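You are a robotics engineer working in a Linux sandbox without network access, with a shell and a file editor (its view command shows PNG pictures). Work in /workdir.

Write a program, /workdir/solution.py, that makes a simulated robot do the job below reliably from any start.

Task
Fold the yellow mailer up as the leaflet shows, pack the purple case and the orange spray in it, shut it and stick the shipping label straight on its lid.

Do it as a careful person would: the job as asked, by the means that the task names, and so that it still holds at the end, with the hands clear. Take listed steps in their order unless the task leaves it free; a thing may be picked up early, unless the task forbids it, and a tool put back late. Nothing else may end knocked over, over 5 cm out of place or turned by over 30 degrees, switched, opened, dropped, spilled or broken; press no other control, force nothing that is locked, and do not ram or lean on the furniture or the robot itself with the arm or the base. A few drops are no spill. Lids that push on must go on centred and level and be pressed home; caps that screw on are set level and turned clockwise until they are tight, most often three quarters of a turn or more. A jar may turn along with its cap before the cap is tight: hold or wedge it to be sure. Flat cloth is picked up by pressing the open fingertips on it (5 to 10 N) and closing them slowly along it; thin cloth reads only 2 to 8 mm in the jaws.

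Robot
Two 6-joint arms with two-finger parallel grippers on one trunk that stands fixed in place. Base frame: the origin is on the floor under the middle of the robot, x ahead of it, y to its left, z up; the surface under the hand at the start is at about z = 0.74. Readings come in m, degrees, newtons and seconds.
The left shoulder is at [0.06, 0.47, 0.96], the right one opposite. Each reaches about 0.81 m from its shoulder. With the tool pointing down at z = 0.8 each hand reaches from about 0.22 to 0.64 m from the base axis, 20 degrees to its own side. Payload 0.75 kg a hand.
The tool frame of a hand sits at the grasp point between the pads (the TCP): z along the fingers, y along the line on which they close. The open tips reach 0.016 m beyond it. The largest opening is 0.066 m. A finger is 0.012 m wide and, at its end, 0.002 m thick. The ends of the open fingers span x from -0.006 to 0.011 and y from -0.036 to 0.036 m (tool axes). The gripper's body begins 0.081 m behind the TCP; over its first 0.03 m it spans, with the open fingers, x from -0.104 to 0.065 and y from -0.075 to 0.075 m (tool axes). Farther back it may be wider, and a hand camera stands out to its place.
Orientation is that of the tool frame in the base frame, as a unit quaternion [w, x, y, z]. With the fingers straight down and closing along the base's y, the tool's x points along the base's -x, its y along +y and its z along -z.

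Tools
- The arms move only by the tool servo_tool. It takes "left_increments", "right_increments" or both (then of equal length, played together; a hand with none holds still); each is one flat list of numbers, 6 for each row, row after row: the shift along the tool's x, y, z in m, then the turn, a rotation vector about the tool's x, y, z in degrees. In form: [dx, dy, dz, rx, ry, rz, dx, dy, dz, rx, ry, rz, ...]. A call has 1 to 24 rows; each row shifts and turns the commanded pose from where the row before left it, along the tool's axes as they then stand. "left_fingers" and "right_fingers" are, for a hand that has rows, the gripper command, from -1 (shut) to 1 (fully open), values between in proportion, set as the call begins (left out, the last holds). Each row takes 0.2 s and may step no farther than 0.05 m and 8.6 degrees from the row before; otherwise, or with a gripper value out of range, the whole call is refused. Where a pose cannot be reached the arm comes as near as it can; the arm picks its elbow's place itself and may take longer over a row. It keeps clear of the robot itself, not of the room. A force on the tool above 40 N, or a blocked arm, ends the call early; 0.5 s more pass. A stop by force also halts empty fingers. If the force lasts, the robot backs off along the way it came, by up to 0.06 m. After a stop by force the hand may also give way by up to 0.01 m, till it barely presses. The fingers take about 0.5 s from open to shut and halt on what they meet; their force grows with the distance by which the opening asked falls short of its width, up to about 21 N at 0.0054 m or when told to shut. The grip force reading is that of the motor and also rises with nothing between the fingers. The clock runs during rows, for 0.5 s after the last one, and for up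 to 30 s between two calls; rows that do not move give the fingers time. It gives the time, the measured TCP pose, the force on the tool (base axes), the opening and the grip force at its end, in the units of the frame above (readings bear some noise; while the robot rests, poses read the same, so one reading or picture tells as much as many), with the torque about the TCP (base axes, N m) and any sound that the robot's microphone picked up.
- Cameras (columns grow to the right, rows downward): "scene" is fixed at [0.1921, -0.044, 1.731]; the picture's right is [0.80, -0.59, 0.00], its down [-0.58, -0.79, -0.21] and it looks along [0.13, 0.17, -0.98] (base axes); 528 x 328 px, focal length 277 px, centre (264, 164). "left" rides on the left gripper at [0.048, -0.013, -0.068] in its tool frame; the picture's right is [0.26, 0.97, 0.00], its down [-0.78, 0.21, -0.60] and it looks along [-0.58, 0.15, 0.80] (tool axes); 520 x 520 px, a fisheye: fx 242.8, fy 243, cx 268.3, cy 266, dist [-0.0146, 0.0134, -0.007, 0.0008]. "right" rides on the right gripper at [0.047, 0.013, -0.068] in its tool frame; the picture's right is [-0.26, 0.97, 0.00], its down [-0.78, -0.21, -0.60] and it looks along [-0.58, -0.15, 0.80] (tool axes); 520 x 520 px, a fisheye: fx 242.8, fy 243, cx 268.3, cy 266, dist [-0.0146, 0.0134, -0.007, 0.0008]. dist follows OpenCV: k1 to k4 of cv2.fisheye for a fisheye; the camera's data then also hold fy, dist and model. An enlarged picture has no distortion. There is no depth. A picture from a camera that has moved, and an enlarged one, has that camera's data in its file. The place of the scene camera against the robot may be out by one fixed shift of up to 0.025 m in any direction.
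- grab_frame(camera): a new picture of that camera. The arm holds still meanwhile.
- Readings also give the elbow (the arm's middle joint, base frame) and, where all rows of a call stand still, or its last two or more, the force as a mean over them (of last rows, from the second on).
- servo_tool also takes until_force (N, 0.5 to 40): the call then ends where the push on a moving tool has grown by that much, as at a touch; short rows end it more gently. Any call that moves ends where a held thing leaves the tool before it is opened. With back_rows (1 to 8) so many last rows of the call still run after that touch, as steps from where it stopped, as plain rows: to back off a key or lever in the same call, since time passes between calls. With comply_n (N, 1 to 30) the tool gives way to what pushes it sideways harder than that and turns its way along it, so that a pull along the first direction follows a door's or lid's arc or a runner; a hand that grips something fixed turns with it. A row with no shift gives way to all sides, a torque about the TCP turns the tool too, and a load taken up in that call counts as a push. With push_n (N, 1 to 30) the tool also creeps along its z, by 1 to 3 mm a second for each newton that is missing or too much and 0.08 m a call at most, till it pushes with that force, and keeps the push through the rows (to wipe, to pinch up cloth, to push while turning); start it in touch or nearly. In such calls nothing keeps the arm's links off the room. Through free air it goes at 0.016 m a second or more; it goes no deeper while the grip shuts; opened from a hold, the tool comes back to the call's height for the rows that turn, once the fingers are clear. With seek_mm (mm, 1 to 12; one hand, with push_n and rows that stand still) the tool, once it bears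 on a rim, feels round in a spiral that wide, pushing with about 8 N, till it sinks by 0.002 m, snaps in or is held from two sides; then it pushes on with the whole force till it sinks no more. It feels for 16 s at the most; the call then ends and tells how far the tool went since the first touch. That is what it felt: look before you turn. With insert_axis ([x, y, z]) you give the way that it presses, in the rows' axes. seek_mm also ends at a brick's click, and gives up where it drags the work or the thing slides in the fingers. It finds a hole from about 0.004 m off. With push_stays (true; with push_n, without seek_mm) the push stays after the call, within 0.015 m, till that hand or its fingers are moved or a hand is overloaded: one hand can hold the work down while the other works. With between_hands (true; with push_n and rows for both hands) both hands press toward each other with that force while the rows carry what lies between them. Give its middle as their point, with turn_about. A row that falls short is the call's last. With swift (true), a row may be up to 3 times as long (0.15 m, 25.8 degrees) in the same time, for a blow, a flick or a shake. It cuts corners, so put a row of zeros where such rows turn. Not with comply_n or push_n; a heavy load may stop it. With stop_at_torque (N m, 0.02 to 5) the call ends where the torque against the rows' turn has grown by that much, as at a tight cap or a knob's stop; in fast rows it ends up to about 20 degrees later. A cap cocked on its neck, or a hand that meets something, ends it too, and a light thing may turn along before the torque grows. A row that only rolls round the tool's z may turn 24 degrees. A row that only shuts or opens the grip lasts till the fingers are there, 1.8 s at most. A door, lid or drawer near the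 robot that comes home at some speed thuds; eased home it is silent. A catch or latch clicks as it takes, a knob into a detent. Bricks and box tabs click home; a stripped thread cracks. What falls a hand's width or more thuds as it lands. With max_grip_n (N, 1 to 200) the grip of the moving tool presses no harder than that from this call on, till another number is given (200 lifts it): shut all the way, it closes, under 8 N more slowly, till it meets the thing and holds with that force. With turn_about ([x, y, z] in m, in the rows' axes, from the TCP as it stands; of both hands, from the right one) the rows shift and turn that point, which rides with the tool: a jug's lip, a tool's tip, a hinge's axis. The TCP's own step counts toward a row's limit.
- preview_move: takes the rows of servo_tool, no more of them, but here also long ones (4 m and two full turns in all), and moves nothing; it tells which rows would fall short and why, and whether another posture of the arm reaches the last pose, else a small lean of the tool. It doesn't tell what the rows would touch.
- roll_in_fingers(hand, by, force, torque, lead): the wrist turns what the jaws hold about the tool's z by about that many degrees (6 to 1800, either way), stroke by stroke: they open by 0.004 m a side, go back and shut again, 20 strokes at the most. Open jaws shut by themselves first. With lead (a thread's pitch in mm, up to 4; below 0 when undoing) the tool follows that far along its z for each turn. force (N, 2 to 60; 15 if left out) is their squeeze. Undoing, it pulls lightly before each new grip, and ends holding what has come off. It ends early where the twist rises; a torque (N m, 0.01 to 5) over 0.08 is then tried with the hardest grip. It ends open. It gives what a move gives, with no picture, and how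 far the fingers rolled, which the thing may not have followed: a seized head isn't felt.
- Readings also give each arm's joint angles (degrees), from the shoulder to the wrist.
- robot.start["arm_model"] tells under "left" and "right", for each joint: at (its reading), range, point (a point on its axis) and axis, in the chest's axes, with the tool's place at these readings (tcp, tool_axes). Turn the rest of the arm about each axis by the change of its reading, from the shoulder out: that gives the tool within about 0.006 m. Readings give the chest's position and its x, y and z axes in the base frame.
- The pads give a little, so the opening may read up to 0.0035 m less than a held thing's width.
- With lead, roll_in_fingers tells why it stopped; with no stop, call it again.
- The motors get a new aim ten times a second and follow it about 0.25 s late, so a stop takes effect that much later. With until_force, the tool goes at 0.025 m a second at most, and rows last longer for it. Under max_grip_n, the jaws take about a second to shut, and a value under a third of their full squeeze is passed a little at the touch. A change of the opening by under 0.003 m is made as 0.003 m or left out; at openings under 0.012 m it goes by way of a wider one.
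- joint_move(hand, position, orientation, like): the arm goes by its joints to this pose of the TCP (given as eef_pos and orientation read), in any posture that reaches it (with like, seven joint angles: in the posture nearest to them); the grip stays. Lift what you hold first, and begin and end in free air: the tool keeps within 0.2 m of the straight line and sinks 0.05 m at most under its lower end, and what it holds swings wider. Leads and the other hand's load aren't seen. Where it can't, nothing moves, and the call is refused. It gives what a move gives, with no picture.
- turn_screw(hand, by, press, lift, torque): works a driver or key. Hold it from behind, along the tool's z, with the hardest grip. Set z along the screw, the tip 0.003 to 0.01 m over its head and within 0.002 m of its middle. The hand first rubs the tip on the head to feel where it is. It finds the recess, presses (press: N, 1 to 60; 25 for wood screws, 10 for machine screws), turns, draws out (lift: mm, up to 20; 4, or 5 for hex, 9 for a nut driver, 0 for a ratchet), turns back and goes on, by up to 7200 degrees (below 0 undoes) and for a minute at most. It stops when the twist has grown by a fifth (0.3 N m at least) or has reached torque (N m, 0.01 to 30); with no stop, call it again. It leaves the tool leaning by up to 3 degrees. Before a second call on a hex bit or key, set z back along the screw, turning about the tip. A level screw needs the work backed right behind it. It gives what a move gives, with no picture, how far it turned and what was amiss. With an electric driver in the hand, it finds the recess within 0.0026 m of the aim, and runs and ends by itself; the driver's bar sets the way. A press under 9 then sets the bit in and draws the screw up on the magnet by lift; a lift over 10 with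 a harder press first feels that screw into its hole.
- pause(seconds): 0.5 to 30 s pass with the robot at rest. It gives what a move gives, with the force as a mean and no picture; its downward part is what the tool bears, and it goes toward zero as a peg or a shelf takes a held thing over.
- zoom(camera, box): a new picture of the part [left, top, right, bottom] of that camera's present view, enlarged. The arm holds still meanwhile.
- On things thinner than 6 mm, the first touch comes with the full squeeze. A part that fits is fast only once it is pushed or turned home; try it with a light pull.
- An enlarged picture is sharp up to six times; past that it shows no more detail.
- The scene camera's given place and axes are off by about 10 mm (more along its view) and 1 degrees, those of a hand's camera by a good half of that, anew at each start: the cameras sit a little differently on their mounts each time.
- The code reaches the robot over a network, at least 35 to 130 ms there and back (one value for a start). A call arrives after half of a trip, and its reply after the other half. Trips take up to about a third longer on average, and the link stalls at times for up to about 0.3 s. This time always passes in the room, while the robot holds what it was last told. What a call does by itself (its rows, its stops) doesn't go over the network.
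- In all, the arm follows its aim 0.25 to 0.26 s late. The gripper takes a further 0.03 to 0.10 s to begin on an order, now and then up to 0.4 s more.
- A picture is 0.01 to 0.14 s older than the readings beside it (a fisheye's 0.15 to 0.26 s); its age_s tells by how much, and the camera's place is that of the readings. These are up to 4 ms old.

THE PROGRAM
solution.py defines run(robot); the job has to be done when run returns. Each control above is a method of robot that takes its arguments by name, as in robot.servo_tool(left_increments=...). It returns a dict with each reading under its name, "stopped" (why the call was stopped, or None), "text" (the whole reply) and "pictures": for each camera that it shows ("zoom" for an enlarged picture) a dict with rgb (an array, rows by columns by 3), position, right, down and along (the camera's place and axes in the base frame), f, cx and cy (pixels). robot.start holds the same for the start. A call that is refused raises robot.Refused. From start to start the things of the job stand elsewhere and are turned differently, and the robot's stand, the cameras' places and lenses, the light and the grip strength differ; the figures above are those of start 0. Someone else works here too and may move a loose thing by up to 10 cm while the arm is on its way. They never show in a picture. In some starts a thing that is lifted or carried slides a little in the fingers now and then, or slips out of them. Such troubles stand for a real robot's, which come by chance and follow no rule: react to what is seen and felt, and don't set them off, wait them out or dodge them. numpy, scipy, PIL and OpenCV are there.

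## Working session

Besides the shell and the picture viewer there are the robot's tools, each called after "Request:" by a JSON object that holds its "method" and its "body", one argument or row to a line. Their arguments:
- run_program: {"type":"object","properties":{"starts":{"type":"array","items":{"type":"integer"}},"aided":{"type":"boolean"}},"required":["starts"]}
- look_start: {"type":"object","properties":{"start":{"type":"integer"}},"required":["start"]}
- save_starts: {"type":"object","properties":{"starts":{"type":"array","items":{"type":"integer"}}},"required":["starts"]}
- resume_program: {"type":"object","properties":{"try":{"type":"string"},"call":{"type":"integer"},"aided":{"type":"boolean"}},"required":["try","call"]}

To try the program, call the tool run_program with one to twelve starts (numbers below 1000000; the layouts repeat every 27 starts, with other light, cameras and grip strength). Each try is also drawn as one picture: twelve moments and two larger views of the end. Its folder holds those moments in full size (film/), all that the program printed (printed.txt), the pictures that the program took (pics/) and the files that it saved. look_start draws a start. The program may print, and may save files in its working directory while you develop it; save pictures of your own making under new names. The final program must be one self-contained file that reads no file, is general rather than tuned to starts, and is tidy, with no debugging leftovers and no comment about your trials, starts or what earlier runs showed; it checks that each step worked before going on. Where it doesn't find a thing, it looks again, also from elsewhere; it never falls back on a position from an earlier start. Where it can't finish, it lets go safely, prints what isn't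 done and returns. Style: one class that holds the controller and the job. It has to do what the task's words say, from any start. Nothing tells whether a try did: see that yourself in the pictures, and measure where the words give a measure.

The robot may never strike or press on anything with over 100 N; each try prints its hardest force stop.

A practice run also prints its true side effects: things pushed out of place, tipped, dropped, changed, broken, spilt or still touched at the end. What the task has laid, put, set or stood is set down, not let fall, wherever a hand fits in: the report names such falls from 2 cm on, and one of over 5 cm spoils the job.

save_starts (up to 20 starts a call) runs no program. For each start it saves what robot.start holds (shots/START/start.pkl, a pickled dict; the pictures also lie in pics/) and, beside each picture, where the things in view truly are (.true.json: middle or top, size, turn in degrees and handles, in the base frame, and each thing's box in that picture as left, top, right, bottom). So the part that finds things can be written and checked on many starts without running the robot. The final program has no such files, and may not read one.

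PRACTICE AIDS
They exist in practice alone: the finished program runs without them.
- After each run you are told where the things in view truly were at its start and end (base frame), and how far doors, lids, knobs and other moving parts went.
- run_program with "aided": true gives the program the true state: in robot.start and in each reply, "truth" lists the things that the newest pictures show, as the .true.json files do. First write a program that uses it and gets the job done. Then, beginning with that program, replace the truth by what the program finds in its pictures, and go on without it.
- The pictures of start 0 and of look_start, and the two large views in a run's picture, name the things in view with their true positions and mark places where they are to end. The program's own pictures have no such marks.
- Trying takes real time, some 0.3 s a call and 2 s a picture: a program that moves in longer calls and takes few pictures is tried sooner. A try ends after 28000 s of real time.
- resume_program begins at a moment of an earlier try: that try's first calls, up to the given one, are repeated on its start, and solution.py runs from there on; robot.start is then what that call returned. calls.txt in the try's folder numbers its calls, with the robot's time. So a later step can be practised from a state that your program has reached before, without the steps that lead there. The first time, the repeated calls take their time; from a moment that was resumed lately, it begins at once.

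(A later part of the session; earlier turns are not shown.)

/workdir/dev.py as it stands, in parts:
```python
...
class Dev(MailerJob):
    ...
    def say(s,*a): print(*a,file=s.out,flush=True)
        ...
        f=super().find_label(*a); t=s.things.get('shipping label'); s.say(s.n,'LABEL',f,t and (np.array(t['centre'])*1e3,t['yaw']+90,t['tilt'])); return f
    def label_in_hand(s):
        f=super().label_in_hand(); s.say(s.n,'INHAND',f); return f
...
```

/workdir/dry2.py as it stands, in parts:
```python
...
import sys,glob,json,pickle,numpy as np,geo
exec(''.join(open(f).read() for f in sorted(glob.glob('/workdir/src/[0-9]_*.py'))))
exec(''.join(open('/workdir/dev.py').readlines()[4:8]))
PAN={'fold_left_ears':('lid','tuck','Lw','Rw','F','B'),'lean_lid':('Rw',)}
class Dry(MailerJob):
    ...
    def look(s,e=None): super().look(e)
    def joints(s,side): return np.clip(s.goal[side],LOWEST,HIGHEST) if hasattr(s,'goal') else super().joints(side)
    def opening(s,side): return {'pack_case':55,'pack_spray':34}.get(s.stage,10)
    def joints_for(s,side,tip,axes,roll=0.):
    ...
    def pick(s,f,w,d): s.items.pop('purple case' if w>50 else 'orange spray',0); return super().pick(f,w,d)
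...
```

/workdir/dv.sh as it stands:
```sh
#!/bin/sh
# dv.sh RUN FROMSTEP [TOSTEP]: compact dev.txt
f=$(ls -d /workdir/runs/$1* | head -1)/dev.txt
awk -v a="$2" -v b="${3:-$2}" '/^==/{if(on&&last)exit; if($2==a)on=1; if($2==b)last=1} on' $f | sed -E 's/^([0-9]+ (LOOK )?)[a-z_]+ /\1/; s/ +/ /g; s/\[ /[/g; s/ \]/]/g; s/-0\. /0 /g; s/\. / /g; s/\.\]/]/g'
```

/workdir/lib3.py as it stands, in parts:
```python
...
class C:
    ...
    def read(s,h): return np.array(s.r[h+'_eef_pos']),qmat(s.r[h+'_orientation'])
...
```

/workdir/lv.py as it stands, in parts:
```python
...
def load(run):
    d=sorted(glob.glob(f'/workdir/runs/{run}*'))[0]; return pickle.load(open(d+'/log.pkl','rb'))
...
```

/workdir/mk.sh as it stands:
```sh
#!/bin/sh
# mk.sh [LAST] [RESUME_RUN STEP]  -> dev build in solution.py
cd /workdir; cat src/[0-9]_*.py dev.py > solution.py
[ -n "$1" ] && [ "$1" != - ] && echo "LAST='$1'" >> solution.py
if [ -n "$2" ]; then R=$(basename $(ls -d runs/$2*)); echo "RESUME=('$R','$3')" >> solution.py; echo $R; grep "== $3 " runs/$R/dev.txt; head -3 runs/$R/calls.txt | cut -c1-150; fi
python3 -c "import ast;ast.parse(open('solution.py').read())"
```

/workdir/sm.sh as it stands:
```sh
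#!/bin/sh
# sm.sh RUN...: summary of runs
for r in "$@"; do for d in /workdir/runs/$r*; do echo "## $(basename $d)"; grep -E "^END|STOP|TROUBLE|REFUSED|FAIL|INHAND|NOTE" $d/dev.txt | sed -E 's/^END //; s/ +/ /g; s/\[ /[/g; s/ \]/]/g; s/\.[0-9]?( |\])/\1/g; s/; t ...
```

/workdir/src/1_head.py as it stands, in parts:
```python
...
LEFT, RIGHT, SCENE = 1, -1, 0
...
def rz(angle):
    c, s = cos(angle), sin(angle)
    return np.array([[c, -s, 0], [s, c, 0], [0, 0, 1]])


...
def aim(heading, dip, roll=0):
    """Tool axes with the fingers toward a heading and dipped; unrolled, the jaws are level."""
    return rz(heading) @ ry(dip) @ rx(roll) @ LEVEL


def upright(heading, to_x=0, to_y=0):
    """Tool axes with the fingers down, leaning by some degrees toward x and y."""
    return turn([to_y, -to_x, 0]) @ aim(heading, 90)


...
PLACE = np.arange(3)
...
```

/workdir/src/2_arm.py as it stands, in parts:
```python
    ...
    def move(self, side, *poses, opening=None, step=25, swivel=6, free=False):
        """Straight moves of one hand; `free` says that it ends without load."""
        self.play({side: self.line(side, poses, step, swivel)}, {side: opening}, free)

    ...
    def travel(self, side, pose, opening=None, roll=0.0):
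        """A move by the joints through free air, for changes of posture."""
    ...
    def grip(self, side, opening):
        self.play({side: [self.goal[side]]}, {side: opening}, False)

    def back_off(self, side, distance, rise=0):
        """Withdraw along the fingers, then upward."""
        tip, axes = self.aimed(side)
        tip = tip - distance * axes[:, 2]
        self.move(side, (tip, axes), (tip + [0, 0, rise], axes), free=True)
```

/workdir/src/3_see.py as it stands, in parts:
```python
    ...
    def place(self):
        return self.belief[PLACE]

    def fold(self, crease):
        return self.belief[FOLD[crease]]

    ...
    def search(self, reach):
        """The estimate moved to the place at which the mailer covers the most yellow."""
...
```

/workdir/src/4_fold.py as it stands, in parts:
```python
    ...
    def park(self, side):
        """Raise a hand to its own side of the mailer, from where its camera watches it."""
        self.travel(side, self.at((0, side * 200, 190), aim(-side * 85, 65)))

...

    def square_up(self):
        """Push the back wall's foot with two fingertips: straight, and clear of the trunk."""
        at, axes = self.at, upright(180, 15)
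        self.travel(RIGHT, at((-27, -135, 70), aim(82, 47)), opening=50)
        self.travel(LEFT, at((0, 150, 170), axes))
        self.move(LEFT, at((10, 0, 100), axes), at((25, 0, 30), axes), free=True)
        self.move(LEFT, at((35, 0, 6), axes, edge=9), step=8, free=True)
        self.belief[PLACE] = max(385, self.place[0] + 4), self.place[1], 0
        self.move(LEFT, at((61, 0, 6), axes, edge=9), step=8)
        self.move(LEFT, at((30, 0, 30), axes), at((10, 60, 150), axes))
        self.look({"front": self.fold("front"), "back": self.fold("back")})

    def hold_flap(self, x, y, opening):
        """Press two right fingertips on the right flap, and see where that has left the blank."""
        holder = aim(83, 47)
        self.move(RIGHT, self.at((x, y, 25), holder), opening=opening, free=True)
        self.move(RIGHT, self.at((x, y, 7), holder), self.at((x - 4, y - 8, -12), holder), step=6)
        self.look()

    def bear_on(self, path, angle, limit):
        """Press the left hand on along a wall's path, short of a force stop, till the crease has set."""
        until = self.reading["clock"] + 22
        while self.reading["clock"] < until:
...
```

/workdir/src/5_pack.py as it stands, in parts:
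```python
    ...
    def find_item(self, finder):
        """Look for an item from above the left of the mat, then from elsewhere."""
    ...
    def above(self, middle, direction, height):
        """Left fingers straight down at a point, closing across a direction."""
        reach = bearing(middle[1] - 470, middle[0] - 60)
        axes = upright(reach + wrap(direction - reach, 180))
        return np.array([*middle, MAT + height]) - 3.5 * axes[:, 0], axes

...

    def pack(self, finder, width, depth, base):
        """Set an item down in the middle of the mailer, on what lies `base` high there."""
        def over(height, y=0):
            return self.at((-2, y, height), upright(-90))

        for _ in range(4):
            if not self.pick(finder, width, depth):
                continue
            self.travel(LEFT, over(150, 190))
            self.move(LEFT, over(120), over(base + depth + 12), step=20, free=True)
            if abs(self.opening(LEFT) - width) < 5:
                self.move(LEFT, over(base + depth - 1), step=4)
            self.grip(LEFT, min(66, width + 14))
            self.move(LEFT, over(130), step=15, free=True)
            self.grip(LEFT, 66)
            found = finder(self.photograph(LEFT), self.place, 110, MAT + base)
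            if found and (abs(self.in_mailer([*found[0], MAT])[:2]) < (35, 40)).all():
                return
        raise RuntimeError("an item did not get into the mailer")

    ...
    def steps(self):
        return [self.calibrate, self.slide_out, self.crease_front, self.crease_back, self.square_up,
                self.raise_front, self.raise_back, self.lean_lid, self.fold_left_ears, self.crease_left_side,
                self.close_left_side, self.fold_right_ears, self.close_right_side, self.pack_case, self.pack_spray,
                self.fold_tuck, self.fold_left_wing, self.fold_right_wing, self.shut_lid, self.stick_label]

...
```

Request:
{"method": "run_program", "body": {
  "starts": [13,10,8,21],
  "aided": true
}}

```text
start 13: the program ran to its end; ended at 938 s after 492 calls; force stops 0; side effects: none; picture: runs/080_start13/film.png
truly, at the start (base frame, m): yellow mailer middle [0.25, 0.076, 0.749], turned -90.0 degrees; purple case middle [0.445, 0.456, 0.759], turned -8.0 degrees; yellow mailer inside top [0.254, 0.076, 0.751], turned -90.0 degrees; orange spray middle [0.489, 0.348, 0.765], turned -96.0 degrees; shipping label middle [0.36, -0.236, 0.823], turned -90.0 degrees; yellow mailer right back ear middle [0.339, -0.035, 0.749], turned to 0.0 degrees (shut 90.0, open 0.0); yellow mailer back wall middle [0.341, 0.076, 0.749], turned to -0.0 degrees (shut 90.0, open 0.0); packing board middle [0.342, 0.076, 0.744], turned -90.0 degrees; yellow mailer right lid wing middle [0.43, -0.024, 0.749], turned to 0.0 degrees (shut 90.0, open 0.0); yellow mailer lid middle [0.429, 0.076, 0.749], turned to 0.0 degrees (shut 90.0, open 0.0); yellow mailer right outer wall middle [0.25, -0.044, 0.749], turned to -0.0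 degrees (shut 90.0, open 0.0); yellow mailer right wall top middle [0.25, -0.079, 0.749], turned to 0.0 degrees (shut 90.0, open 0.0); yellow mailer right inner wall middle [0.25, -0.113, 0.749], turned to 0.0 degrees (shut 90.0, open 0.0); yellow mailer tuck flap middle [0.515, 0.076, 0.749], turned to 0.0 degrees (shut 90.0, open 0.0); yellow mailer left back ear middle [0.339, 0.187, 0.749], turned to 0.0 degrees (shut 90.0, open 0.0); yellow mailer left lid wing middle [0.43, 0.176, 0.749], turned to 0.0 degrees (shut 90.0, open 0.0)
truly, at the end (base frame, m): yellow mailer middle [0.401, 0.086, 0.749], turned -90.0 degrees; yellow mailer inside top [0.405, 0.086, 0.751], turned -90.0 degrees; shipping label middle [0.402, 0.063, 0.812], turned -86.0 degrees; yellow mailer right wall top middle [0.401, 0.001, 0.813], turned to 83.3 degrees (shut 90.0, open 0.0); yellow mailer left wall top middle [0.4, 0.171, 0.813], turned to 88.0 degrees (shut 90.0, open 0.0); yellow mailer right outer wall middle [0.401, -0.003, 0.781], turned to 89.6 degrees (shut 90.0, open 0.0); yellow mailer right lid wing middle [0.402, 0.011, 0.787], turned to 94.8 degrees (shut 90.0, open 0.0); yellow mailer right inner wall middle [0.401, 0.004, 0.782], turned to 96.0 degrees (shut 90.0, open 0.0); yellow mailer left outer wall middle [0.4, 0.174, 0.781], turned to 89.6 degrees (shut 90.0, open 0.0); yellow mailer left lid wing middle [0.401, 0.163, 0.787], turned to 90.8 degrees (shut 90.0, open 0.0); yellow mailer left inner wall middle [0.4, 0.167, 0.782], turned to 91.3 degrees (shut 90.0, open 0.0); yellow mailer lid middle [0.401, 0.086, 0.81], turned to 91.5 degrees (shut 90.0, open 0.0); yellow mailer front wall middle [0.341, 0.086, 0.781], turned to 89.4 degrees (shut 90.0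, open 0.0); yellow mailer tuck flap middle [0.344, 0.086, 0.78], turned to 88.1 degrees (shut 90.0, open 0.0); label feeder middle [0.404, -0.236, 0.785], turned -90.0 degrees; packing board middle [0.343, 0.076, 0.744], turned -90.0 degrees
truly, parts that move: yellow mailer right back ear turns from 90 (shut) to 0 (open) degrees: 0 at the start, -21.8 to 148.3 on the way, 89.5 at the end; yellow mailer back wall turns from 90 (shut) to 0 (open) degrees: -0 at the start, -0 to 145.6 on the way, 90.8 at the end; yellow mailer right lid wing turns from 90 (shut) to 0 (open) degrees: 0 at the start, -1.5 to 159.4 on the way, 94.8 at the end; yellow mailer lid turns from 90 (shut) to 0 (open) degrees: 0 at the start, -54.4 to 91.5 on the way, 91.5 at the end; yellow mailer right outer wall turns from 90 (shut) to 0 (open) degrees: -0 at the start, -0.1 to 90.5 on the way, 89.6 at the end; yellow mailer right wall top turns from 90 (shut) to 0 (open) degrees: 0 at the start, 0 to 99.6 on the way, 83.3 at the end; yellow mailer right inner wall turns from 90 (shut) to 0 (open) degrees: 0 at the start, 0 to 108.1 on the way, 96 at the end; yellow mailer tuck flap turns from 90 (shut) to 0 (open) degrees: 0 at the start, -4.1 to 115.7 on the way, 88.1 at the end
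The mailer is folded, packed, shut and labelled.

start 10: the program ran to its end; ended at 919 s after 480 calls; force stops 0; side effects: none; picture: runs/080_start10/film.png
truly, at the start (base frame, m): yellow mailer middle [0.35, 0.126, 0.749], turned -90.0 degrees; purple case middle [0.416, 0.429, 0.759], turned 64.0 degrees; yellow mailer inside top [0.354, 0.126, 0.751], turned -90.0 degrees; orange spray middle [0.572, 0.485, 0.765], turned 80.0 degrees; shipping label middle [0.46, -0.186, 0.823], turned -90.0 degrees; yellow mailer right outer wall middle [0.35, 0.006, 0.749], turned to 0.0 degrees (shut 90.0, open 0.0); yellow mailer right wall top middle [0.35, -0.029, 0.749], turned to -0.0 degrees (shut 90.0, open 0.0); yellow mailer right inner wall middle [0.35, -0.063, 0.749], turned to -0.0 degrees (shut 90.0, open 0.0); yellow mailer right back ear middle [0.439, 0.015, 0.749], turned to 0.0 degrees (shut 90.0, open 0.0); yellow mailer right front ear middle [0.261, 0.015, 0.749], turned to -0.0 degrees (shut 90.0, open 0.0); yellow mailer back wall middle [0.441, 0.126, 0.749], turned to -0.0 degrees (shut 90.0, open 0.0); yellow mailer front wall middle [0.26, 0.126, 0.749], turned to 0.0 degrees (shut 90.0, open 0.0); packing board middle [0.442, 0.126, 0.744], turned -90.0 degrees; yellow mailer right lid wing middle [0.53, 0.026, 0.749], turned to 0.0 degrees (shut 90.0, open 0.0); label feeder middle [0.503, -0.186, 0.785], turned -90.0 degrees; yellow mailer lid middle [0.529, 0.126, 0.749], turned to 0.0 degrees (shut 90.0, open 0.0)
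truly, at the end (base frame, m): yellow mailer inside top [0.404, 0.082, 0.751], turned -90.0 degrees; shipping label middle [0.4, 0.06, 0.812], turned -88.0 degrees; yellow mailer right wall top middle [0.4, -0.003, 0.813], turned to 80.4 degrees (shut 90.0, open 0.0); yellow mailer left wall top middle [0.4, 0.167, 0.813], turned to 87.5 degrees (shut 90.0, open 0.0); yellow mailer right outer wall middle [0.4, -0.006, 0.781], turned to 89.6 degrees (shut 90.0, open 0.0); yellow mailer right lid wing middle [0.401, 0.007, 0.787], turned to 93.6 degrees (shut 90.0, open 0.0); yellow mailer right inner wall middle [0.4, 0.001, 0.783], turned to 98.8 degrees (shut 90.0, open 0.0); yellow mailer left outer wall middle [0.4, 0.171, 0.781], turned to 89.6 degrees (shut 90.0, open 0.0); yellow mailer left lid wing middle [0.401, 0.158, 0.787], turned to 93.4 degrees (shut 90.0, open 0.0); yellow mailer left inner wall middle [0.4, 0.164, 0.782], turned to 91.8 degrees (shut 90.0, open 0.0); yellow mailer lid middle [0.401, 0.082, 0.81], turned to 91.5 degrees (shut 90.0, open 0.0); yellow mailer front wall middle [0.341, 0.082, 0.781], turned to 89.4 degrees (shut 90.0, open 0.0); yellow mailer tuck flap middle [0.344, 0.082, 0.78], turned to 88.1 degrees (shut 90.0, open 0.0); label feeder middle [0.504, -0.186, 0.785], turned -90.0 degrees; packing board middle [0.443, 0.126, 0.744], turned -90.0 degrees; yellow mailer back wall middle [0.459, 0.082, 0.781], turned to 90.8 degrees (shut 90.0, open 0.0)
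truly, parts that move: yellow mailer right outer wall turns from 90 (shut) to 0 (open) degrees: 0 at the start, -0.1 to 90.4 on the way, 89.6 at the end; yellow mailer right wall top turns from 90 (shut) to 0 (open) degrees: -0 at the start, -0 to 99.5 on the way, 80.4 at the end; yellow mailer right inner wall turns from 90 (shut) to 0 (open) degrees: -0 at the start, -0 to 109.3 on the way, 98.8 at the end; yellow mailer right back ear turns from 90 (shut) to 0 (open) degrees: 0 at the start, -24.5 to 156.4 on the way, 89.5 at the end; yellow mailer right front ear turns from 90 (shut) to 0 (open) degrees: -0 at the start, -69.5 to 137 on the way, 89.5 at the end; yellow mailer back wall turns from 90 (shut) to 0 (open) degrees: -0 at the start, -0 to 146.6 on the way, 90.8 at the end; yellow mailer front wall turns from 90 (shut) to 0 (open) degrees: 0 at the start, 0 to 159.9 on the way, 89.4 at the end; yellow mailer right lid wing turns from 90 (shut) to 0 (open) degrees: 0 at the start, -1.7 to 159.5 on the way, 93.6 at the end
The mailer is folded, packed, shut and labelled.

start 8: the program ran to its end; ended at 195 s after 102 calls; force stops 0; side effects: none; picture: runs/080_start8/film.png
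truly, at the start (base frame, m): yellow mailer middle [0.3, 0.176, 0.749], turned -90.0 degrees; purple case middle [0.331, 0.505, 0.759], turned 106.0 degrees; yellow mailer inside top [0.304, 0.176, 0.751], turned -90.0 degrees; orange spray middle [0.537, 0.471, 0.765], turned 31.0 degrees; shipping label middle [0.41, -0.136, 0.823], turned -90.0 degrees; yellow mailer right wall top middle [0.3, 0.021, 0.749], turned to -0.0 degrees (shut 90.0, open 0.0); yellow mailer right outer wall middle [0.3, 0.056, 0.749], turned to 0.0 degrees (shut 90.0, open 0.0); yellow mailer right inner wall middle [0.3, -0.013, 0.749], turned to -0.0 degrees (shut 90.0, open 0.0); yellow mailer right front ear middle [0.211, 0.065, 0.749], turned to -0.0 degrees (shut 90.0, open 0.0); yellow mailer right back ear middle [0.389, 0.065, 0.749], turned to 0.0 degrees (shut 90.0, open 0.0); yellow mailer left inner wall middle [0.3, 0.365, 0.749], turned to -0.0 degrees (shut 90.0, open 0.0); yellow mailer left wall top middle [0.3, 0.331, 0.749], turned to -0.0 degrees (shut 90.0, open 0.0); yellow mailer left outer wall middle [0.3, 0.296, 0.749], turned to 0.0 degrees (shut 90.0, open 0.0); yellow mailer left back ear middle [0.389, 0.287, 0.749], turned to 0.0 degrees (shut 90.0, open 0.0); yellow mailer front wall middle [0.21, 0.176, 0.749], turned to 0.0 degrees (shut 90.0, open 0.0); yellow mailer back wall middle [0.391, 0.176, 0.749], turned to -0.0 degrees (shut 90.0, open 0.0)
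truly, at the end (base frame, m): yellow mailer middle [0.376, 0.184, 0.779], turned -91.0 degrees; purple case middle [0.331, 0.505, 0.759], turned 106.0 degrees; yellow mailer inside top [0.381, 0.184, 0.779], turned -91.0 degrees; orange spray middle [0.537, 0.471, 0.765], turned 31.0 degrees; shipping label middle [0.41, -0.136, 0.823], turned -90.0 degrees; yellow mailer right front ear middle [0.312, 0.074, 0.836], turned to -1.5 degrees (shut 90.0, open 0.0); yellow mailer right wall top middle [0.375, 0.029, 0.78], turned to -0.0 degrees (shut 90.0, open 0.0); yellow mailer right outer wall middle [0.375, 0.064, 0.779], turned to 0.5 degrees (shut 90.0, open 0.0); yellow mailer right inner wall middle [0.375, -0.005, 0.78], turned to -0.0 degrees (shut 90.0, open 0.0); yellow mailer left front ear middle [0.315, 0.296, 0.836], turned to 0.0 degrees (shut 90.0, open 0.0); yellow mailer front wall middle [0.313, 0.185, 0.837], turned to 37.3 degrees (shut 90.0, open 0.0); yellow mailer left outer wall middle [0.378, 0.304, 0.779], turned to 0.0 degrees (shut 90.0, open 0.0); yellow mailer left wall top middle [0.378, 0.339, 0.779], turned to -0.0 degrees (shut 90.0, open 0.0); yellow mailer right back ear middle [0.456, 0.072, 0.753], turned to 0.0 degrees (shut 90.0, open 0.0); yellow mailer left back ear middle [0.459, 0.295, 0.753], turned to 0.0 degrees (shut 90.0, open 0.0); yellow mailer left inner wall middle [0.379, 0.373, 0.779], turned to -0.0 degrees (shut 90.0, open 0.0)
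truly, parts that move: yellow mailer right wall top turns from 90 (shut) to 0 (open) degrees: -0 at the start, -0 to -0 on the way, -0 at the end; yellow mailer right outer wall turns from 90 (shut) to 0 (open) degrees: 0 at the start, 0 to 1.1 on the way, 0.5 at the end; yellow mailer right inner wall turns from 90 (shut) to 0 (open) degrees: -0 at the start, -0 to -0 on the way, -0 at the end; yellow mailer right front ear turns from 90 (shut) to 0 (open) degrees: -0 at the start, -1.5 to 0.1 on the way, -1.5 at the end; yellow mailer right back ear turns from 90 (shut) to 0 (open) degrees: 0 at the start, 0 to 0 on the way, 0 at the end; yellow mailer left inner wall turns from 90 (shut) to 0 (open) degrees: -0 at the start, -0 to -0 on the way, -0 at the end; yellow mailer left wall top turns from 90 (shut) to 0 (open) degrees: -0 at the start, -0 to -0 on the way, -0 at the end; yellow mailer left outer wall turns from 90 (shut) to 0 (open) degrees: 0 at the start, 0 to 0 on the way, 0 at the end
Stopped: the mailer does not look as it should. Not done: square up, raise front, raise back, lean lid, fold left ears, crease left side, close left side, fold right ears, close right side, pack case, pack spray, fold tuck, fold left wing, fold right wing, shut lid, stick label

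start 21: the program ran to its end; ended at 210 s after 114 calls; force stops 0; side effects: none; picture: runs/080_start21/film.png
truly, at the start (base frame, m): yellow mailer middle [0.25, 0.176, 0.749], turned -90.0 degrees; purple case middle [0.341, 0.502, 0.759], turned -169.0 degrees; yellow mailer inside top [0.254, 0.176, 0.751], turned -90.0 degrees; orange spray middle [0.489, 0.449, 0.765], turned -96.0 degrees; shipping label middle [0.36, -0.136, 0.823], turned -90.0 degrees; yellow mailer right wall top middle [0.25, 0.021, 0.749], turned to -0.0 degrees (shut 90.0, open 0.0); yellow mailer right outer wall middle [0.25, 0.056, 0.749], turned to 0.0 degrees (shut 90.0, open 0.0); yellow mailer right back ear middle [0.339, 0.065, 0.749], turned to 0.0 degrees (shut 90.0, open 0.0); yellow mailer right inner wall middle [0.25, -0.013, 0.749], turned to -0.0 degrees (shut 90.0, open 0.0); yellow mailer right front ear middle [0.161, 0.065, 0.749], turned to -0.0 degrees (shut 90.0, open 0.0); yellow mailer right lid wing middle [0.43, 0.076, 0.749], turned to 0.0 degrees (shut 90.0, open 0.0); yellow mailer back wall middle [0.341, 0.176, 0.749], turned to -0.0 degrees (shut 90.0, open 0.0); packing board middle [0.342, 0.176, 0.744], turned -90.0 degrees; label feeder middle [0.403, -0.136, 0.785], turned -90.0 degrees; yellow mailer front wall middle [0.16, 0.176, 0.749], turned to 0.0 degrees (shut 90.0, open 0.0); yellow mailer lid middle [0.429, 0.176, 0.749], turned to 0.0 degrees (shut 90.0, open 0.0)
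truly, at the end (base frame, m): yellow mailer middle [0.376, 0.201, 0.767], turned -92.0 degrees; purple case middle [0.341, 0.502, 0.759], turned -169.0 degrees; yellow mailer inside top [0.38, 0.201, 0.767], turned -92.0 degrees; orange spray middle [0.489, 0.449, 0.765], turned -96.0 degrees; shipping label middle [0.36, -0.136, 0.823], turned -90.0 degrees; yellow mailer right front ear middle [0.297, 0.093, 0.808], turned to -1.5 degrees (shut 90.0, open 0.0); yellow mailer right wall top middle [0.371, 0.047, 0.768], turned to 1.0 degrees (shut 90.0, open 0.0); yellow mailer right outer wall middle [0.372, 0.081, 0.767], turned to 0.5 degrees (shut 90.0, open 0.0); yellow mailer right inner wall middle [0.371, 0.012, 0.769], turned to 1.1 degrees (shut 90.0, open 0.0); yellow mailer left front ear middle [0.304, 0.315, 0.808], turned to 0.0 degrees (shut 90.0, open 0.0); yellow mailer front wall middle [0.3, 0.204, 0.809], turned to 34.2 degrees (shut 90.0, open 0.0); packing board middle [0.342, 0.176, 0.744], turned -90.0 degrees; yellow mailer left outer wall middle [0.379, 0.321, 0.767], turned to 0.0 degrees (shut 90.0, open 0.0); yellow mailer left wall top middle [0.38, 0.356, 0.767], turned to -0.0 degrees (shut 90.0, open 0.0); yellow mailer right back ear middle [0.458, 0.088, 0.758], turned to 1.2 degrees (shut 90.0, open 0.0); yellow mailer left back ear middle [0.465, 0.31, 0.758], turned to 0.0 degrees (shut 90.0, open 0.0)
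truly, parts that move: yellow mailer right wall top turns from 90 (shut) to 0 (open) degrees: -0 at the start, -0 to 2.8 on the way, 1 at the end; yellow mailer right outer wall turns from 90 (shut) to 0 (open) degrees: 0 at the start, 0 to 10.8 on the way, 0.5 at the end; yellow mailer right back ear turns from 90 (shut) to 0 (open) degrees: 0 at the start, 0 to 5 on the way, 1.2 at the end; yellow mailer right inner wall turns from 90 (shut) to 0 (open) degrees: -0 at the start, -0 to 2.4 on the way, 1.1 at the end; yellow mailer right front ear turns from 90 (shut) to 0 (open) degrees: -0 at the start, -1.5 to 10.8 on the way, -1.5 at the end; yellow mailer right lid wing turns from 90 (shut) to 0 (open) degrees: 0 at the start, -0.1 to 0 on the way, 0 at the end; yellow mailer back wall turns from 90 (shut) to 0 (open) degrees: -0 at the start, -0 to 94.1 on the way, 32.7 at the end; yellow mailer front wall turns from 90 (shut) to 0 (open) degrees: 0 at the start, 0 to 66.9 on the way, 34.2 at the end
Stopped: the mailer does not look as it should. Not done: square up, raise front, raise back, lean lid, fold left ears, crease left side, close left side, fold right ears, close right side, pack case, pack spray, fold tuck, fold left wing, fold right wing, shut lid, stick label
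```

```bash
cd /workdir; sh sm.sh 080; sh dv.sh 080_start8 crease_back square_up; sh dv.sh 080_start21 square_up
```

```text
## 080_start10
calibrate 55 t95 [350 126 0];slide_out 64 t108 [386 133 -2];crease_front 77 t148 [379 130 -3] F=38;crease_back 89 t165 [381 131 -3] B=43;square_up 99 t184 [384 129 -1];raise_front 126 t239 [386 125 -2] Rfe=-39 F=96 Lfe=-39;raise_back 150 t291 [385 126 -2] Rbe=-11 B=86 Lbe=-11;lean_lid 170 t325 [387 126 -3] Rbe=-4 B=82 lid=-28;fold_left_ears 204 t417 [385 126 -3] F=92 Lfe=83 Lbe=83;crease_left_side 219 t445 [389 123 -3] Rfe=-10 B=79 Lo=22;237 STOP stopped in row 1 (left hand): the held thing left the tool;close_left_side 254 t504 [391 125 -2] Rbe=-2 B=91 Lfe=90 Li=101 Lt=80 Lo=90 Lbe=90;fold_right_ears 273 t551 [389 126 -3] Rbe=87 Rfe=81;286 STOP stopped in row 1 (right hand): the held thing left the tool;286 REFUSED joint_move it found no way there; nothing moved;close_right_side 309 t610 [390 83 0] Ro=90 Rt=80 Ri=99 Rbe=90 Rfe=90;pack_case 326 t638 [388 83 0];pack_spray 347 t669 [388 83 0];fold_tuck 366 t704 [391 83 -1] tuck=55;fold_left_wing 392 t757 [394 83 -2] Lw=94;fold_right_wing 421 t816 [397 82 -1] Rw=94 Li=92 Lt=88;432 STOP stopped in row 5 (right hand): the held thing left the tool;shut_lid 443 t856 [400 82 0] lid=91 tuck=88;453 INHAND (array([-29.5, -8.5, 0]), np.float64(-0.23682822459403496));stick_label 479 t919 [400 82 0];

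## 080_start13
calibrate 55 t94 [250 76 0];slide_out 64 t108 [293 79 -2];crease_front 89 t165 [344 89 -1] B=17 F=34;crease_back 101 t181 [345 91 -2] B=43;square_up 111 t200 [381 91 -1] B=38;raise_front 138 t256 [381 87 -1] Rfe=-28 F=92 Lfe=-28;raise_back 162 t307 [381 87 -1] Rbe=-9 B=86 Lbe=-9;lean_lid 182 t342 [383 86 -3] Rbe=-4 B=81 lid=-28;fold_left_ears 216 t434 [384 85 -3] Lbe=83 Lfe=83;crease_left_side 231 t462 [387 80 -3] B=78 Rfe=-8 Lo=21;249 STOP stopped in row 1 (left hand): the held thing left the tool;close_left_side 266 t519 [393 80 -2] Rbe=0 B=91 Lbe=90 F=88 Lo=90 Li=100 Lt=81 Lfe=90;fold_right_ears 285 t566 [392 81 -3] Rbe=88 Rfe=82;close_right_side 319 t621 [393 89 0] Ro=90 Rt=82 Ri=97 Rfe=90;pack_case 337 t653 [392 90 0];pack_spray 360 t686 [392 90 0];fold_tuck 379 t721 [394 90 0] lid=-25 tuck=55;fold_left_wing 405 t774 [396 90 -1] Lw=91;fold_right_wing 434 t833 [398 89 0] Rw=95 Li=91 Lt=88;445 STOP stopped in row 5 (right hand): the held thing left the tool;shut_lid 456 t874 [400 88 0] lid=91 tuck=88;466 INHAND (array([-27 , -8.5, 0]), np.float64(0.5235823686927574));stick_label 492 t938 [401 86 0];

## 080_start21
calibrate 55 t98 [250 176 0];slide_out 64 t112 [295 187 -4];crease_front 89 t170 [342 201 -5] B=16 F=34;crease_back 101 t187 [342 203 -3] B=39;111 LOOK square_up FAIL 1.9s [385 204 0] err [11 1 1] F=36/34 B=40;114 LOOK square_up FAIL 1.9s [385 204 0] err [11 1 1] F=36/34 B=40;TROUBLE 114 the mailer does not look as it should;square_up 114 t207 [376 201 -2] B=33;

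## 080_start8
calibrate 55 t99 [300 176 0];slide_out 64 t113 [341 186 -4];crease_front 77 t154 [335 184 -4] F=38;crease_back 89 t171 [337 187 -4] B=43;99 LOOK square_up FAIL 2.0s [385 188 0] err [8 2 1] F=40/37 B=43;102 LOOK square_up FAIL 1.9s [385 188 0] err [8 2 1] F=40/37 B=43;TROUBLE 102 the mailer does not look as it should;square_up 102 t192 [376 184 -1] B=37;

== crease_back from call 77
78 r[-40 -56 17] e[1 -3 -3]f F[-2 -5 4] op0.0 M[-6.8 -2 -0.3] tilt12
79 r[-38 -53 2] e[3 0 9] F[-8 -19 12] op0.0 M[-3.8 -1 -1.3] tilt1 lid=10 B=13
82 LOOK 0.83 0.3s [339.9 187.3 -5.1] err [0.9 -0.4 -0] F=38/38 B=15/13 lid=9/10
84 l[-36 52 204] e[0 0 1] F[9 -2 -8] op65.9 M[-1.9 2.4 1] B=102
85 l[207 52 149] e[1 0 0] F[-14 2 5] op65.9 M[-1.9 2.4 1] lid=1 B=44
86 l[149 170 221] e[0 0 -1] F[13 2 -5] op65.9 r[-42 -59 73] e[0 0 3] F[2 4 -6] op0.0 M[-1.9 1.4 1]
89 LOOK 0.86 0.3s [338.2 188.6 -4.3] err [0.2 -0.1 -0.2] F=40/38 B=43/43 lid=2
END crease_back 89 t171 [337 187 -4] B=43
== square_up from call 89
90 r[-26 -130 74] e[1 3 2]f F[6 11 -7] op49.9 M[-0.2 0.1 0.2]
92 l[-5 150 167] e[-1 0 -2]f F[10 -4 1] op65.9 M[-0.2 0.1 0.2]
93 l[22 -2 28] e[0 -2 -1]f F[-4 4 4] op65.9 M[-0.2 0.1 0.2]
94 l[27 -1 5] e[1 -1 1]f F[-6 6 6] op65.9 M[-0.2 0.1 0.2]
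95 l[52 -1 4] e[-1 -1 0] F[-11 8 4] op65.9 M[-10 -2.9 -1.1] tilt23 B=37
96 l[7 60 147] e[0 0 -2] F[9 -7 -3] op65.9 M[-8 -2.9 -1.1] tilt30
99 LOOK FAIL 2.0s [385 188.6 0] err [8 2.9 1.1] F=40/37 B=43
102 LOOK FAIL 1.9s [385 188.6 0] err [8 2.9 1.1] F=40/37 B=43
TROUBLE 102 the mailer does not look as it should
END square_up 102 t192 [376 184 -1] B=37
== square_up from call 101
102 r[-27 -131 74] e[0 1 1]f F[7 12 -8] op50.0 M[-0.6 0.2 0.5]
104 l[-3 150 170] e[1 0 1]f F[10 -6 1] op66.1 M[-0.6 0.2 0.5]
105 l[21 2 30] e[0 2 1]f F[-8 7 4] op66.1 M[-0.6 0.2 0.5]
106 l[27 -1 4] e[1 -1 0]f F[-6 7 5] op66.1 M[-0.6 0.2 0.5]
107 l[51 0 4] e[-1 0 0] F[-11 7 3] op66.1 M[-11.6 -1.8 -1.9] tilt17 B=33 Rfe=-2
108 l[7 60 148] e[1 0 -1] F[9 -6 -2] op66.1 M[-11.6 -1.8 -1.9] tilt17
111 LOOK FAIL 1.9s [385 204 0] err [11.6 1.8 1.9] F=36/34 B=40
114 LOOK FAIL 1.9s [385 204 0] err [11.6 1.8 1.9] F=36/34 B=40
TROUBLE 114 the mailer does not look as it should
END square_up 114 t207 [376 201 -2] B=33
```

View /workdir/runs/080_start8/film.png

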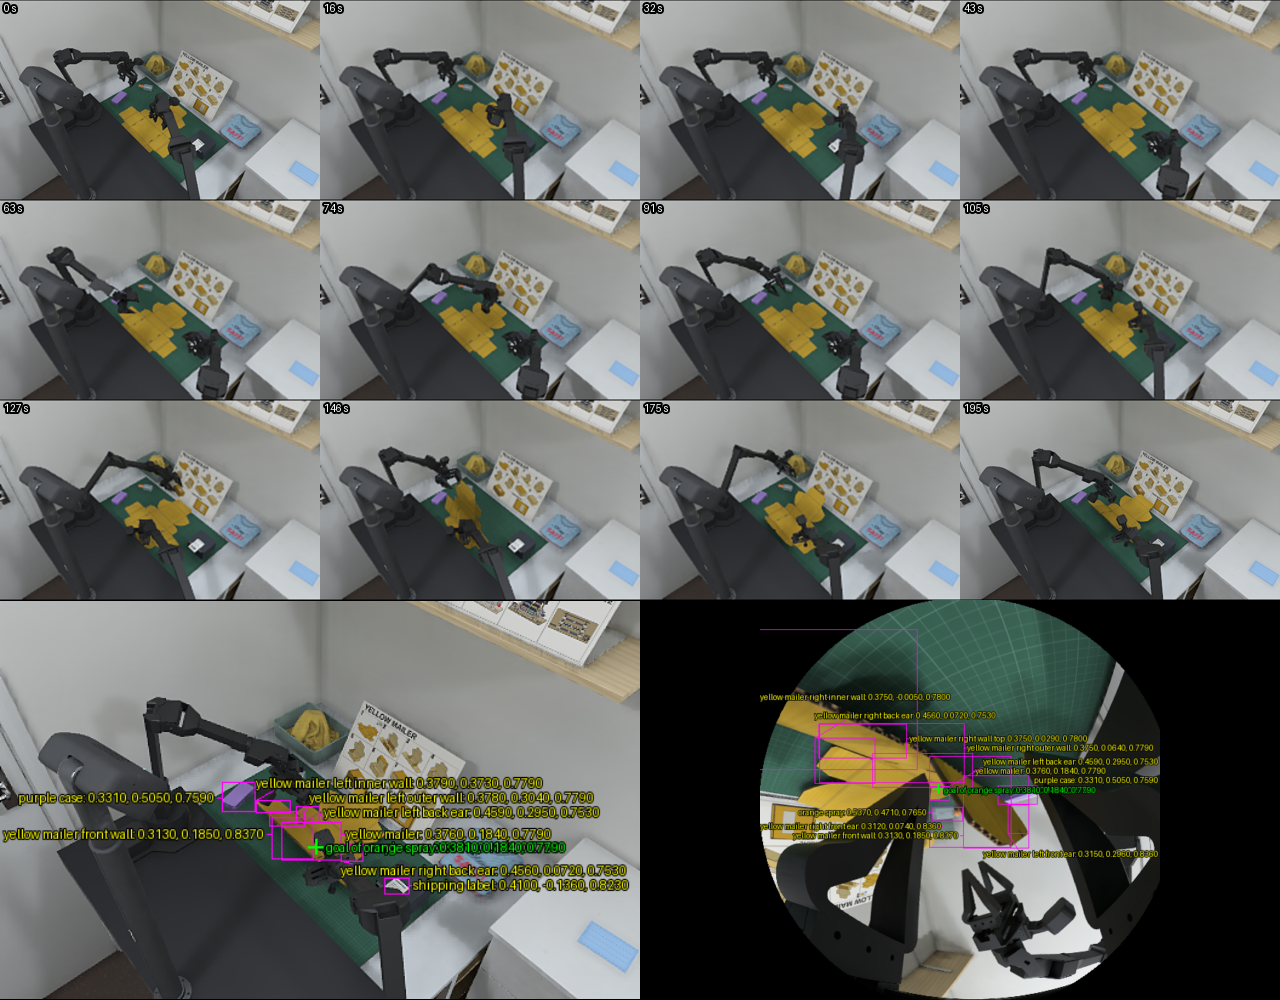

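```bash
cd /workdir && cat > ed.py <<'E'
import glob
def sub(a,b,f=None):
    fs=[f] if f else [g for g in glob.glob('/workdir/src/[0-9]_*.py') if a in open(g).read()]
    assert len(fs)==1,(a,fs); s=open(fs[0]).read(); assert s.count(a)==1,(a,s.count(a)); open(fs[0],'w').write(s.replace(a,b))
def method(name,new):
    "replace a whole method (with decorator) by new text"
    import re
    for g in glob.glob('/workdir/src/[0-9]_*.py'):
        s=open(g).read(); m=re.search(r'^(    @\w+\n)?    def '+name+r'\(.*?(?=^    (def |@|# ---)|^def |\Z)',s,re.S|re.M)
        if m: open(g,'w').write(s[:m.start()]+(new.strip('\n')+'\n\n' if new else '')+s[m.end():]); return
    assert 0,name
E
python3 - <<'E'
from ed import *
method('square_up','''
    def square_up(self):
        """Push the back wall's foot with two fingertips: straight, and clear of the trunk.

        The tips stay low on the floor, which keeps the lid's weight from rocking the blank back.
        """
        at, axes = self.at, upright(180, 5)
        self.travel(RIGHT, at((-27, -135, 70), aim(82, 47)), opening=50)
        self.travel(LEFT, at((0, 150, 170), axes))
        for _ in range(3):
            self.move(LEFT, at((10, 0, 100), axes), at((25, 0, 30), axes))
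            self.move(LEFT, at((38, 0, 9), axes, edge=9), step=8, free=True)
            self.move(LEFT, at((46, 0, 2), axes, edge=9), step=4)
            self.belief[PLACE] = max(385, self.place[0] + 4), self.place[1], 0
            self.move(LEFT, at((60, 0, 2), axes, edge=9), step=6)
            self.move(LEFT, at((50, 0, 12), axes, edge=9), at((10, 0, 11), axes), step=10)
            self.move(LEFT, at((10, 0, 60), axes), at((10, 60, 150), axes))
            self.look({"front": self.fold("front"), "back": self.fold("back")})
            if self.place[0] > 372 and abs(self.place[2]) < 8:
                return
        raise RuntimeError("the blank is not clear of the trunk")
''')
sub('''    def pack(self, finder, width, depth, base):''','''    def clear_room(self):
        """Move an item aside that lies where the left flap has to go."""
        items = (self.find_case, 55, 6), (self.find_spray, 34, 11)
        places = [self.find_item(finder) for finder, *_ in items]
        for number, (finder, width, depth) in enumerate(items):
            middle, direction = places[number]
            corner = middle - abs(rz(direction)[:2, :2]) @ [56, width / 2] - [0, self.place[1]]
            if corner[0] < 460 and corner[1] < 215 and self.pick(finder, width, depth):
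                spot = max((self.blank + [x, 335] for x in (60, 140, 220)),
                           key=lambda spot: np.linalg.norm(spot - places[1 - number][0]))
                self.travel(LEFT, self.above(spot, 0, 110))
                self.move(LEFT, self.above(spot, 0, depth + 12), free=True)
                self.move(LEFT, self.above(spot, 0, depth - 1), step=4)
                self.grip(LEFT, 66)
                self.back_off(LEFT, 120)
                places[number] = spot, 0
        self.park(LEFT)
        self.look()

    def pack(self, finder, width, depth, base):''')
sub("self.calibrate, self.slide_out,","self.calibrate, self.clear_room, self.slide_out,")
sub('''    def label_in_hand(s):''','''    def item(s,name,f,base):
        t=s.things.get(name); s.say(s.n,'ITEM',name[7:],f and (f[0].round(),round(f[1])),t and ((np.array(t['centre'])*1e3).round(),t['yaw']+90,t['tilt'],name in s.live)); return f
    def find_case(s,*a): return s.item('purple case',super().find_case(*a),a[3])
    def find_spray(s,*a): return s.item('orange spray',super().find_spray(*a),a[3])
    def label_in_hand(s):''','/workdir/dev.py')
E
sed -i "s/return {'pack_case':55,'pack_spray':34}/return {'clear_room':55,'pack_case':55,'pack_spray':34}/" dry2.py
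python3 dry2.py 13 8 10 22 0 -l square_up; sh dv.sh 080_start13 pack_case pack_spray | sed -E 's/ F\[[^]]*\]//g; s/ M\[.*//'
```

```text
slide_out r.q5=6@4[13]
crease_front l.wrist/basket=7@15[13] r.mount/platform=3@17[13 8 0+] r.lean=-1@2[8]
crease_back r.mount/platform=0@2[22 13 0+]
== pack_case from call 319
320 l[43 260 190] e[-1 0 -1]f op65.9
322 l[56 371 150] e[1 0 0]f op65.9
323 l[56 372 75] e[1 0 0]f op65.9
325 l[53 372 39] e[0 0 1]f op65.9
326 l[53 372 6] e[0 0 0]f op65.9
327 l[53 372 6] e[0 1 0] op54.8
328 l[53 372 6] e[0 1 0] op54.8
329 l[53 372 130] e[0 1 0]f op54.8
331 l[-2 188 152] e[0 1 2]f op54.8
332 l[-1 -4 20] e[1 0 -1]f op54.8
333 l[-1 -4 10] e[1 0 2] op54.8
334 l[-1 -4 8] e[1 0 0] op65.9
335 l[-3 -3 130] e[-1 1 0]f op65.9
336 l[-2 -4 131] e[0 0 1] op65.9
END pack_case 337 t653 [392 90 0]
== pack_spray from call 337
338 l[45 261 191] e[1 1 1]f op65.9
340 l[103 265 149] e[0 -1 -1]f op65.9
341 l[104 268 75] e[1 2 0]f op65.9
343 l[68 244 110] e[-1 -2 0]f op65.9
344 l[67 244 74] e[-1 -2 -1]f op65.9
346 l[28 222 110] e[1 0 0]f op65.9
347 l[28 221 75] e[0 -1 0]f op65.9
349 l[31 223 43] e[0 0 0]f op65.9
350 l[31 223 11] e[0 0 0]f op65.9
351 l[31 224 11] e[0 1 0] op33.2
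352 l[31 224 11] e[0 1 0] op33.2
353 l[31 223 130] e[1 0 0]f op33.2
354 l[-2 187 150] e[0 1 0]f op33.2
355 l[-2 -4 48] e[0 -1 0]f op33.2
356 l[-2 -4 36] e[0 0 1] op33.2
357 l[-2 -4 34] e[0 0 -1] op48.1
358 l[-3 -4 130] e[-1 -1 0]f op48.1
359 l[-2 -5 133] e[0 -1 3] op65.9
END pack_spray 360 t686 [392 90 0]
```

```bash
cd /workdir && python3 - <<'E'
import pickle,numpy as np
for r in('080_start13','080_start10','078_start0'):
    L=pickle.load(open(f'runs/{r}/log.pkl','rb')); last={}
    for e in L:
        for t in e['r'].get('truth',[]):
            if t['name'] in('orange spray','purple case','shipping label') and e['stage']!='stick_label':
                c=np.array([*t['centre'],t['yaw']/1e3])*1e3
                if np.abs(c-last.get(t['name'],c+9)).max()>4: print(r,e['n'],e['stage'],t['name'],c.round()); last[t['name']]=c
E
```

```text
080_start13 1 calibrate purple case [445. 456. 759.  -8.]
080_start13 1 calibrate orange spray [489. 348. 765. -96.]
080_start13 1 calibrate shipping label [ 360. -236.  823.  -90.]
080_start13 329 pack_case purple case [446. 456. 882.  -9.]
080_start13 330 pack_case purple case [ 393.  283.  904. -179.]
080_start13 331 pack_case purple case [392. 283. 904. 180.]
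080_start13 332 pack_case purple case [393.  92. 772. 180.]
080_start13 333 pack_case purple case [393.  92. 762. 180.]
080_start13 341 pack_spray orange spray [443. 321. 765. -96.]
080_start13 343 pack_spray orange spray [416. 305. 765. -95.]
080_start13 353 pack_spray orange spray [417. 306. 884. -95.]
080_start13 354 pack_spray orange spray [ 384.  284.  904. -179.]
080_start13 355 pack_spray orange spray [ 384.   93.  802. -179.]
080_start13 356 pack_spray orange spray [ 384.   93.  790. -179.]
080_start13 413 fold_right_wing orange spray [ 389.   92.  790. -180.]
080_start13 431 fold_right_wing purple case [398.  91. 762. 180.]
080_start13 444 shut_lid purple case [ 398.   91.  762. -180.]
080_start10 1 calibrate purple case [416. 429. 759.  64.]
080_start10 1 calibrate orange spray [572. 485. 765.  80.]
080_start10 1 calibrate shipping label [ 460. -186.  823.  -90.]
080_start10 319 pack_case purple case [413. 427. 883.  63.]
080_start10 320 pack_case purple case [388. 276. 904.   0.]
080_start10 321 pack_case purple case [389.  86. 777.   0.]
080_start10 322 pack_case purple case [388.  87. 763.   0.]
080_start10 340 pack_spray orange spray [572. 484. 884.  81.]
080_start10 341 pack_spray orange spray [396. 274. 909.  -1.]
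080_start10 342 pack_spray orange spray [397.  84. 806.   0.]
080_start10 343 pack_spray orange spray [395.  84. 792.   0.]
080_start10 359 fold_tuck orange spray [400.  84. 790.  -2.]
080_start10 385 fold_left_wing purple case [393.  87. 762.  -2.]
080_start10 404 fold_right_wing orange spray [405.  83. 790.  -2.]
080_start10 432 shut_lid purple case [399.  86. 762.   0.]
080_start10 432 shut_lid orange spray [410.  83. 790.  -1.]
078_start0 1 calibrate purple case [ 306.  376.  759. -174.]
078_start0 1 calibrate orange spray [539. 348. 765. -96.]
078_start0 1 calibrate shipping label [ 410. -236.  823.  -90.]
078_start0 298 pack_case purple case [ 307.  374.  884. -174.]
078_start0 299 pack_case purple case [ 389.  280.  903. -180.]
078_start0 300 pack_case purple case [ 390.   89.  778. -180.]
078_start0 301 pack_case purple case [389.  90. 762. 180.]
078_start0 302 pack_case purple case [ 387.   90.  762. -180.]
078_start0 315 pack_spray orange spray [540. 346. 883. -96.]
078_start0 316 pack_spray orange spray [383. 279. 904. 180.]
078_start0 317 pack_spray orange spray [ 383.   90.  804. -180.]
078_start0 318 pack_spray orange spray [ 383.   89.  792. -180.]
078_start0 334 fold_tuck orange spray [383.  90. 790. 180.]
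078_start0 355 fold_left_wing purple case [388.  91. 763. 180.]
078_start0 358 fold_left_wing purple case [ 385.   94.  762. -178.]
078_start0 358 fold_left_wing orange spray [ 381.   92.  790. -178.]
078_start0 410 shut_lid purple case [ 390.   92.  762. -175.]
078_start0 410 shut_lid orange spray [ 386.   90.  790. -176.]
```

```bash
cd /workdir && sh mk.sh -
```

```text
(no output)
```

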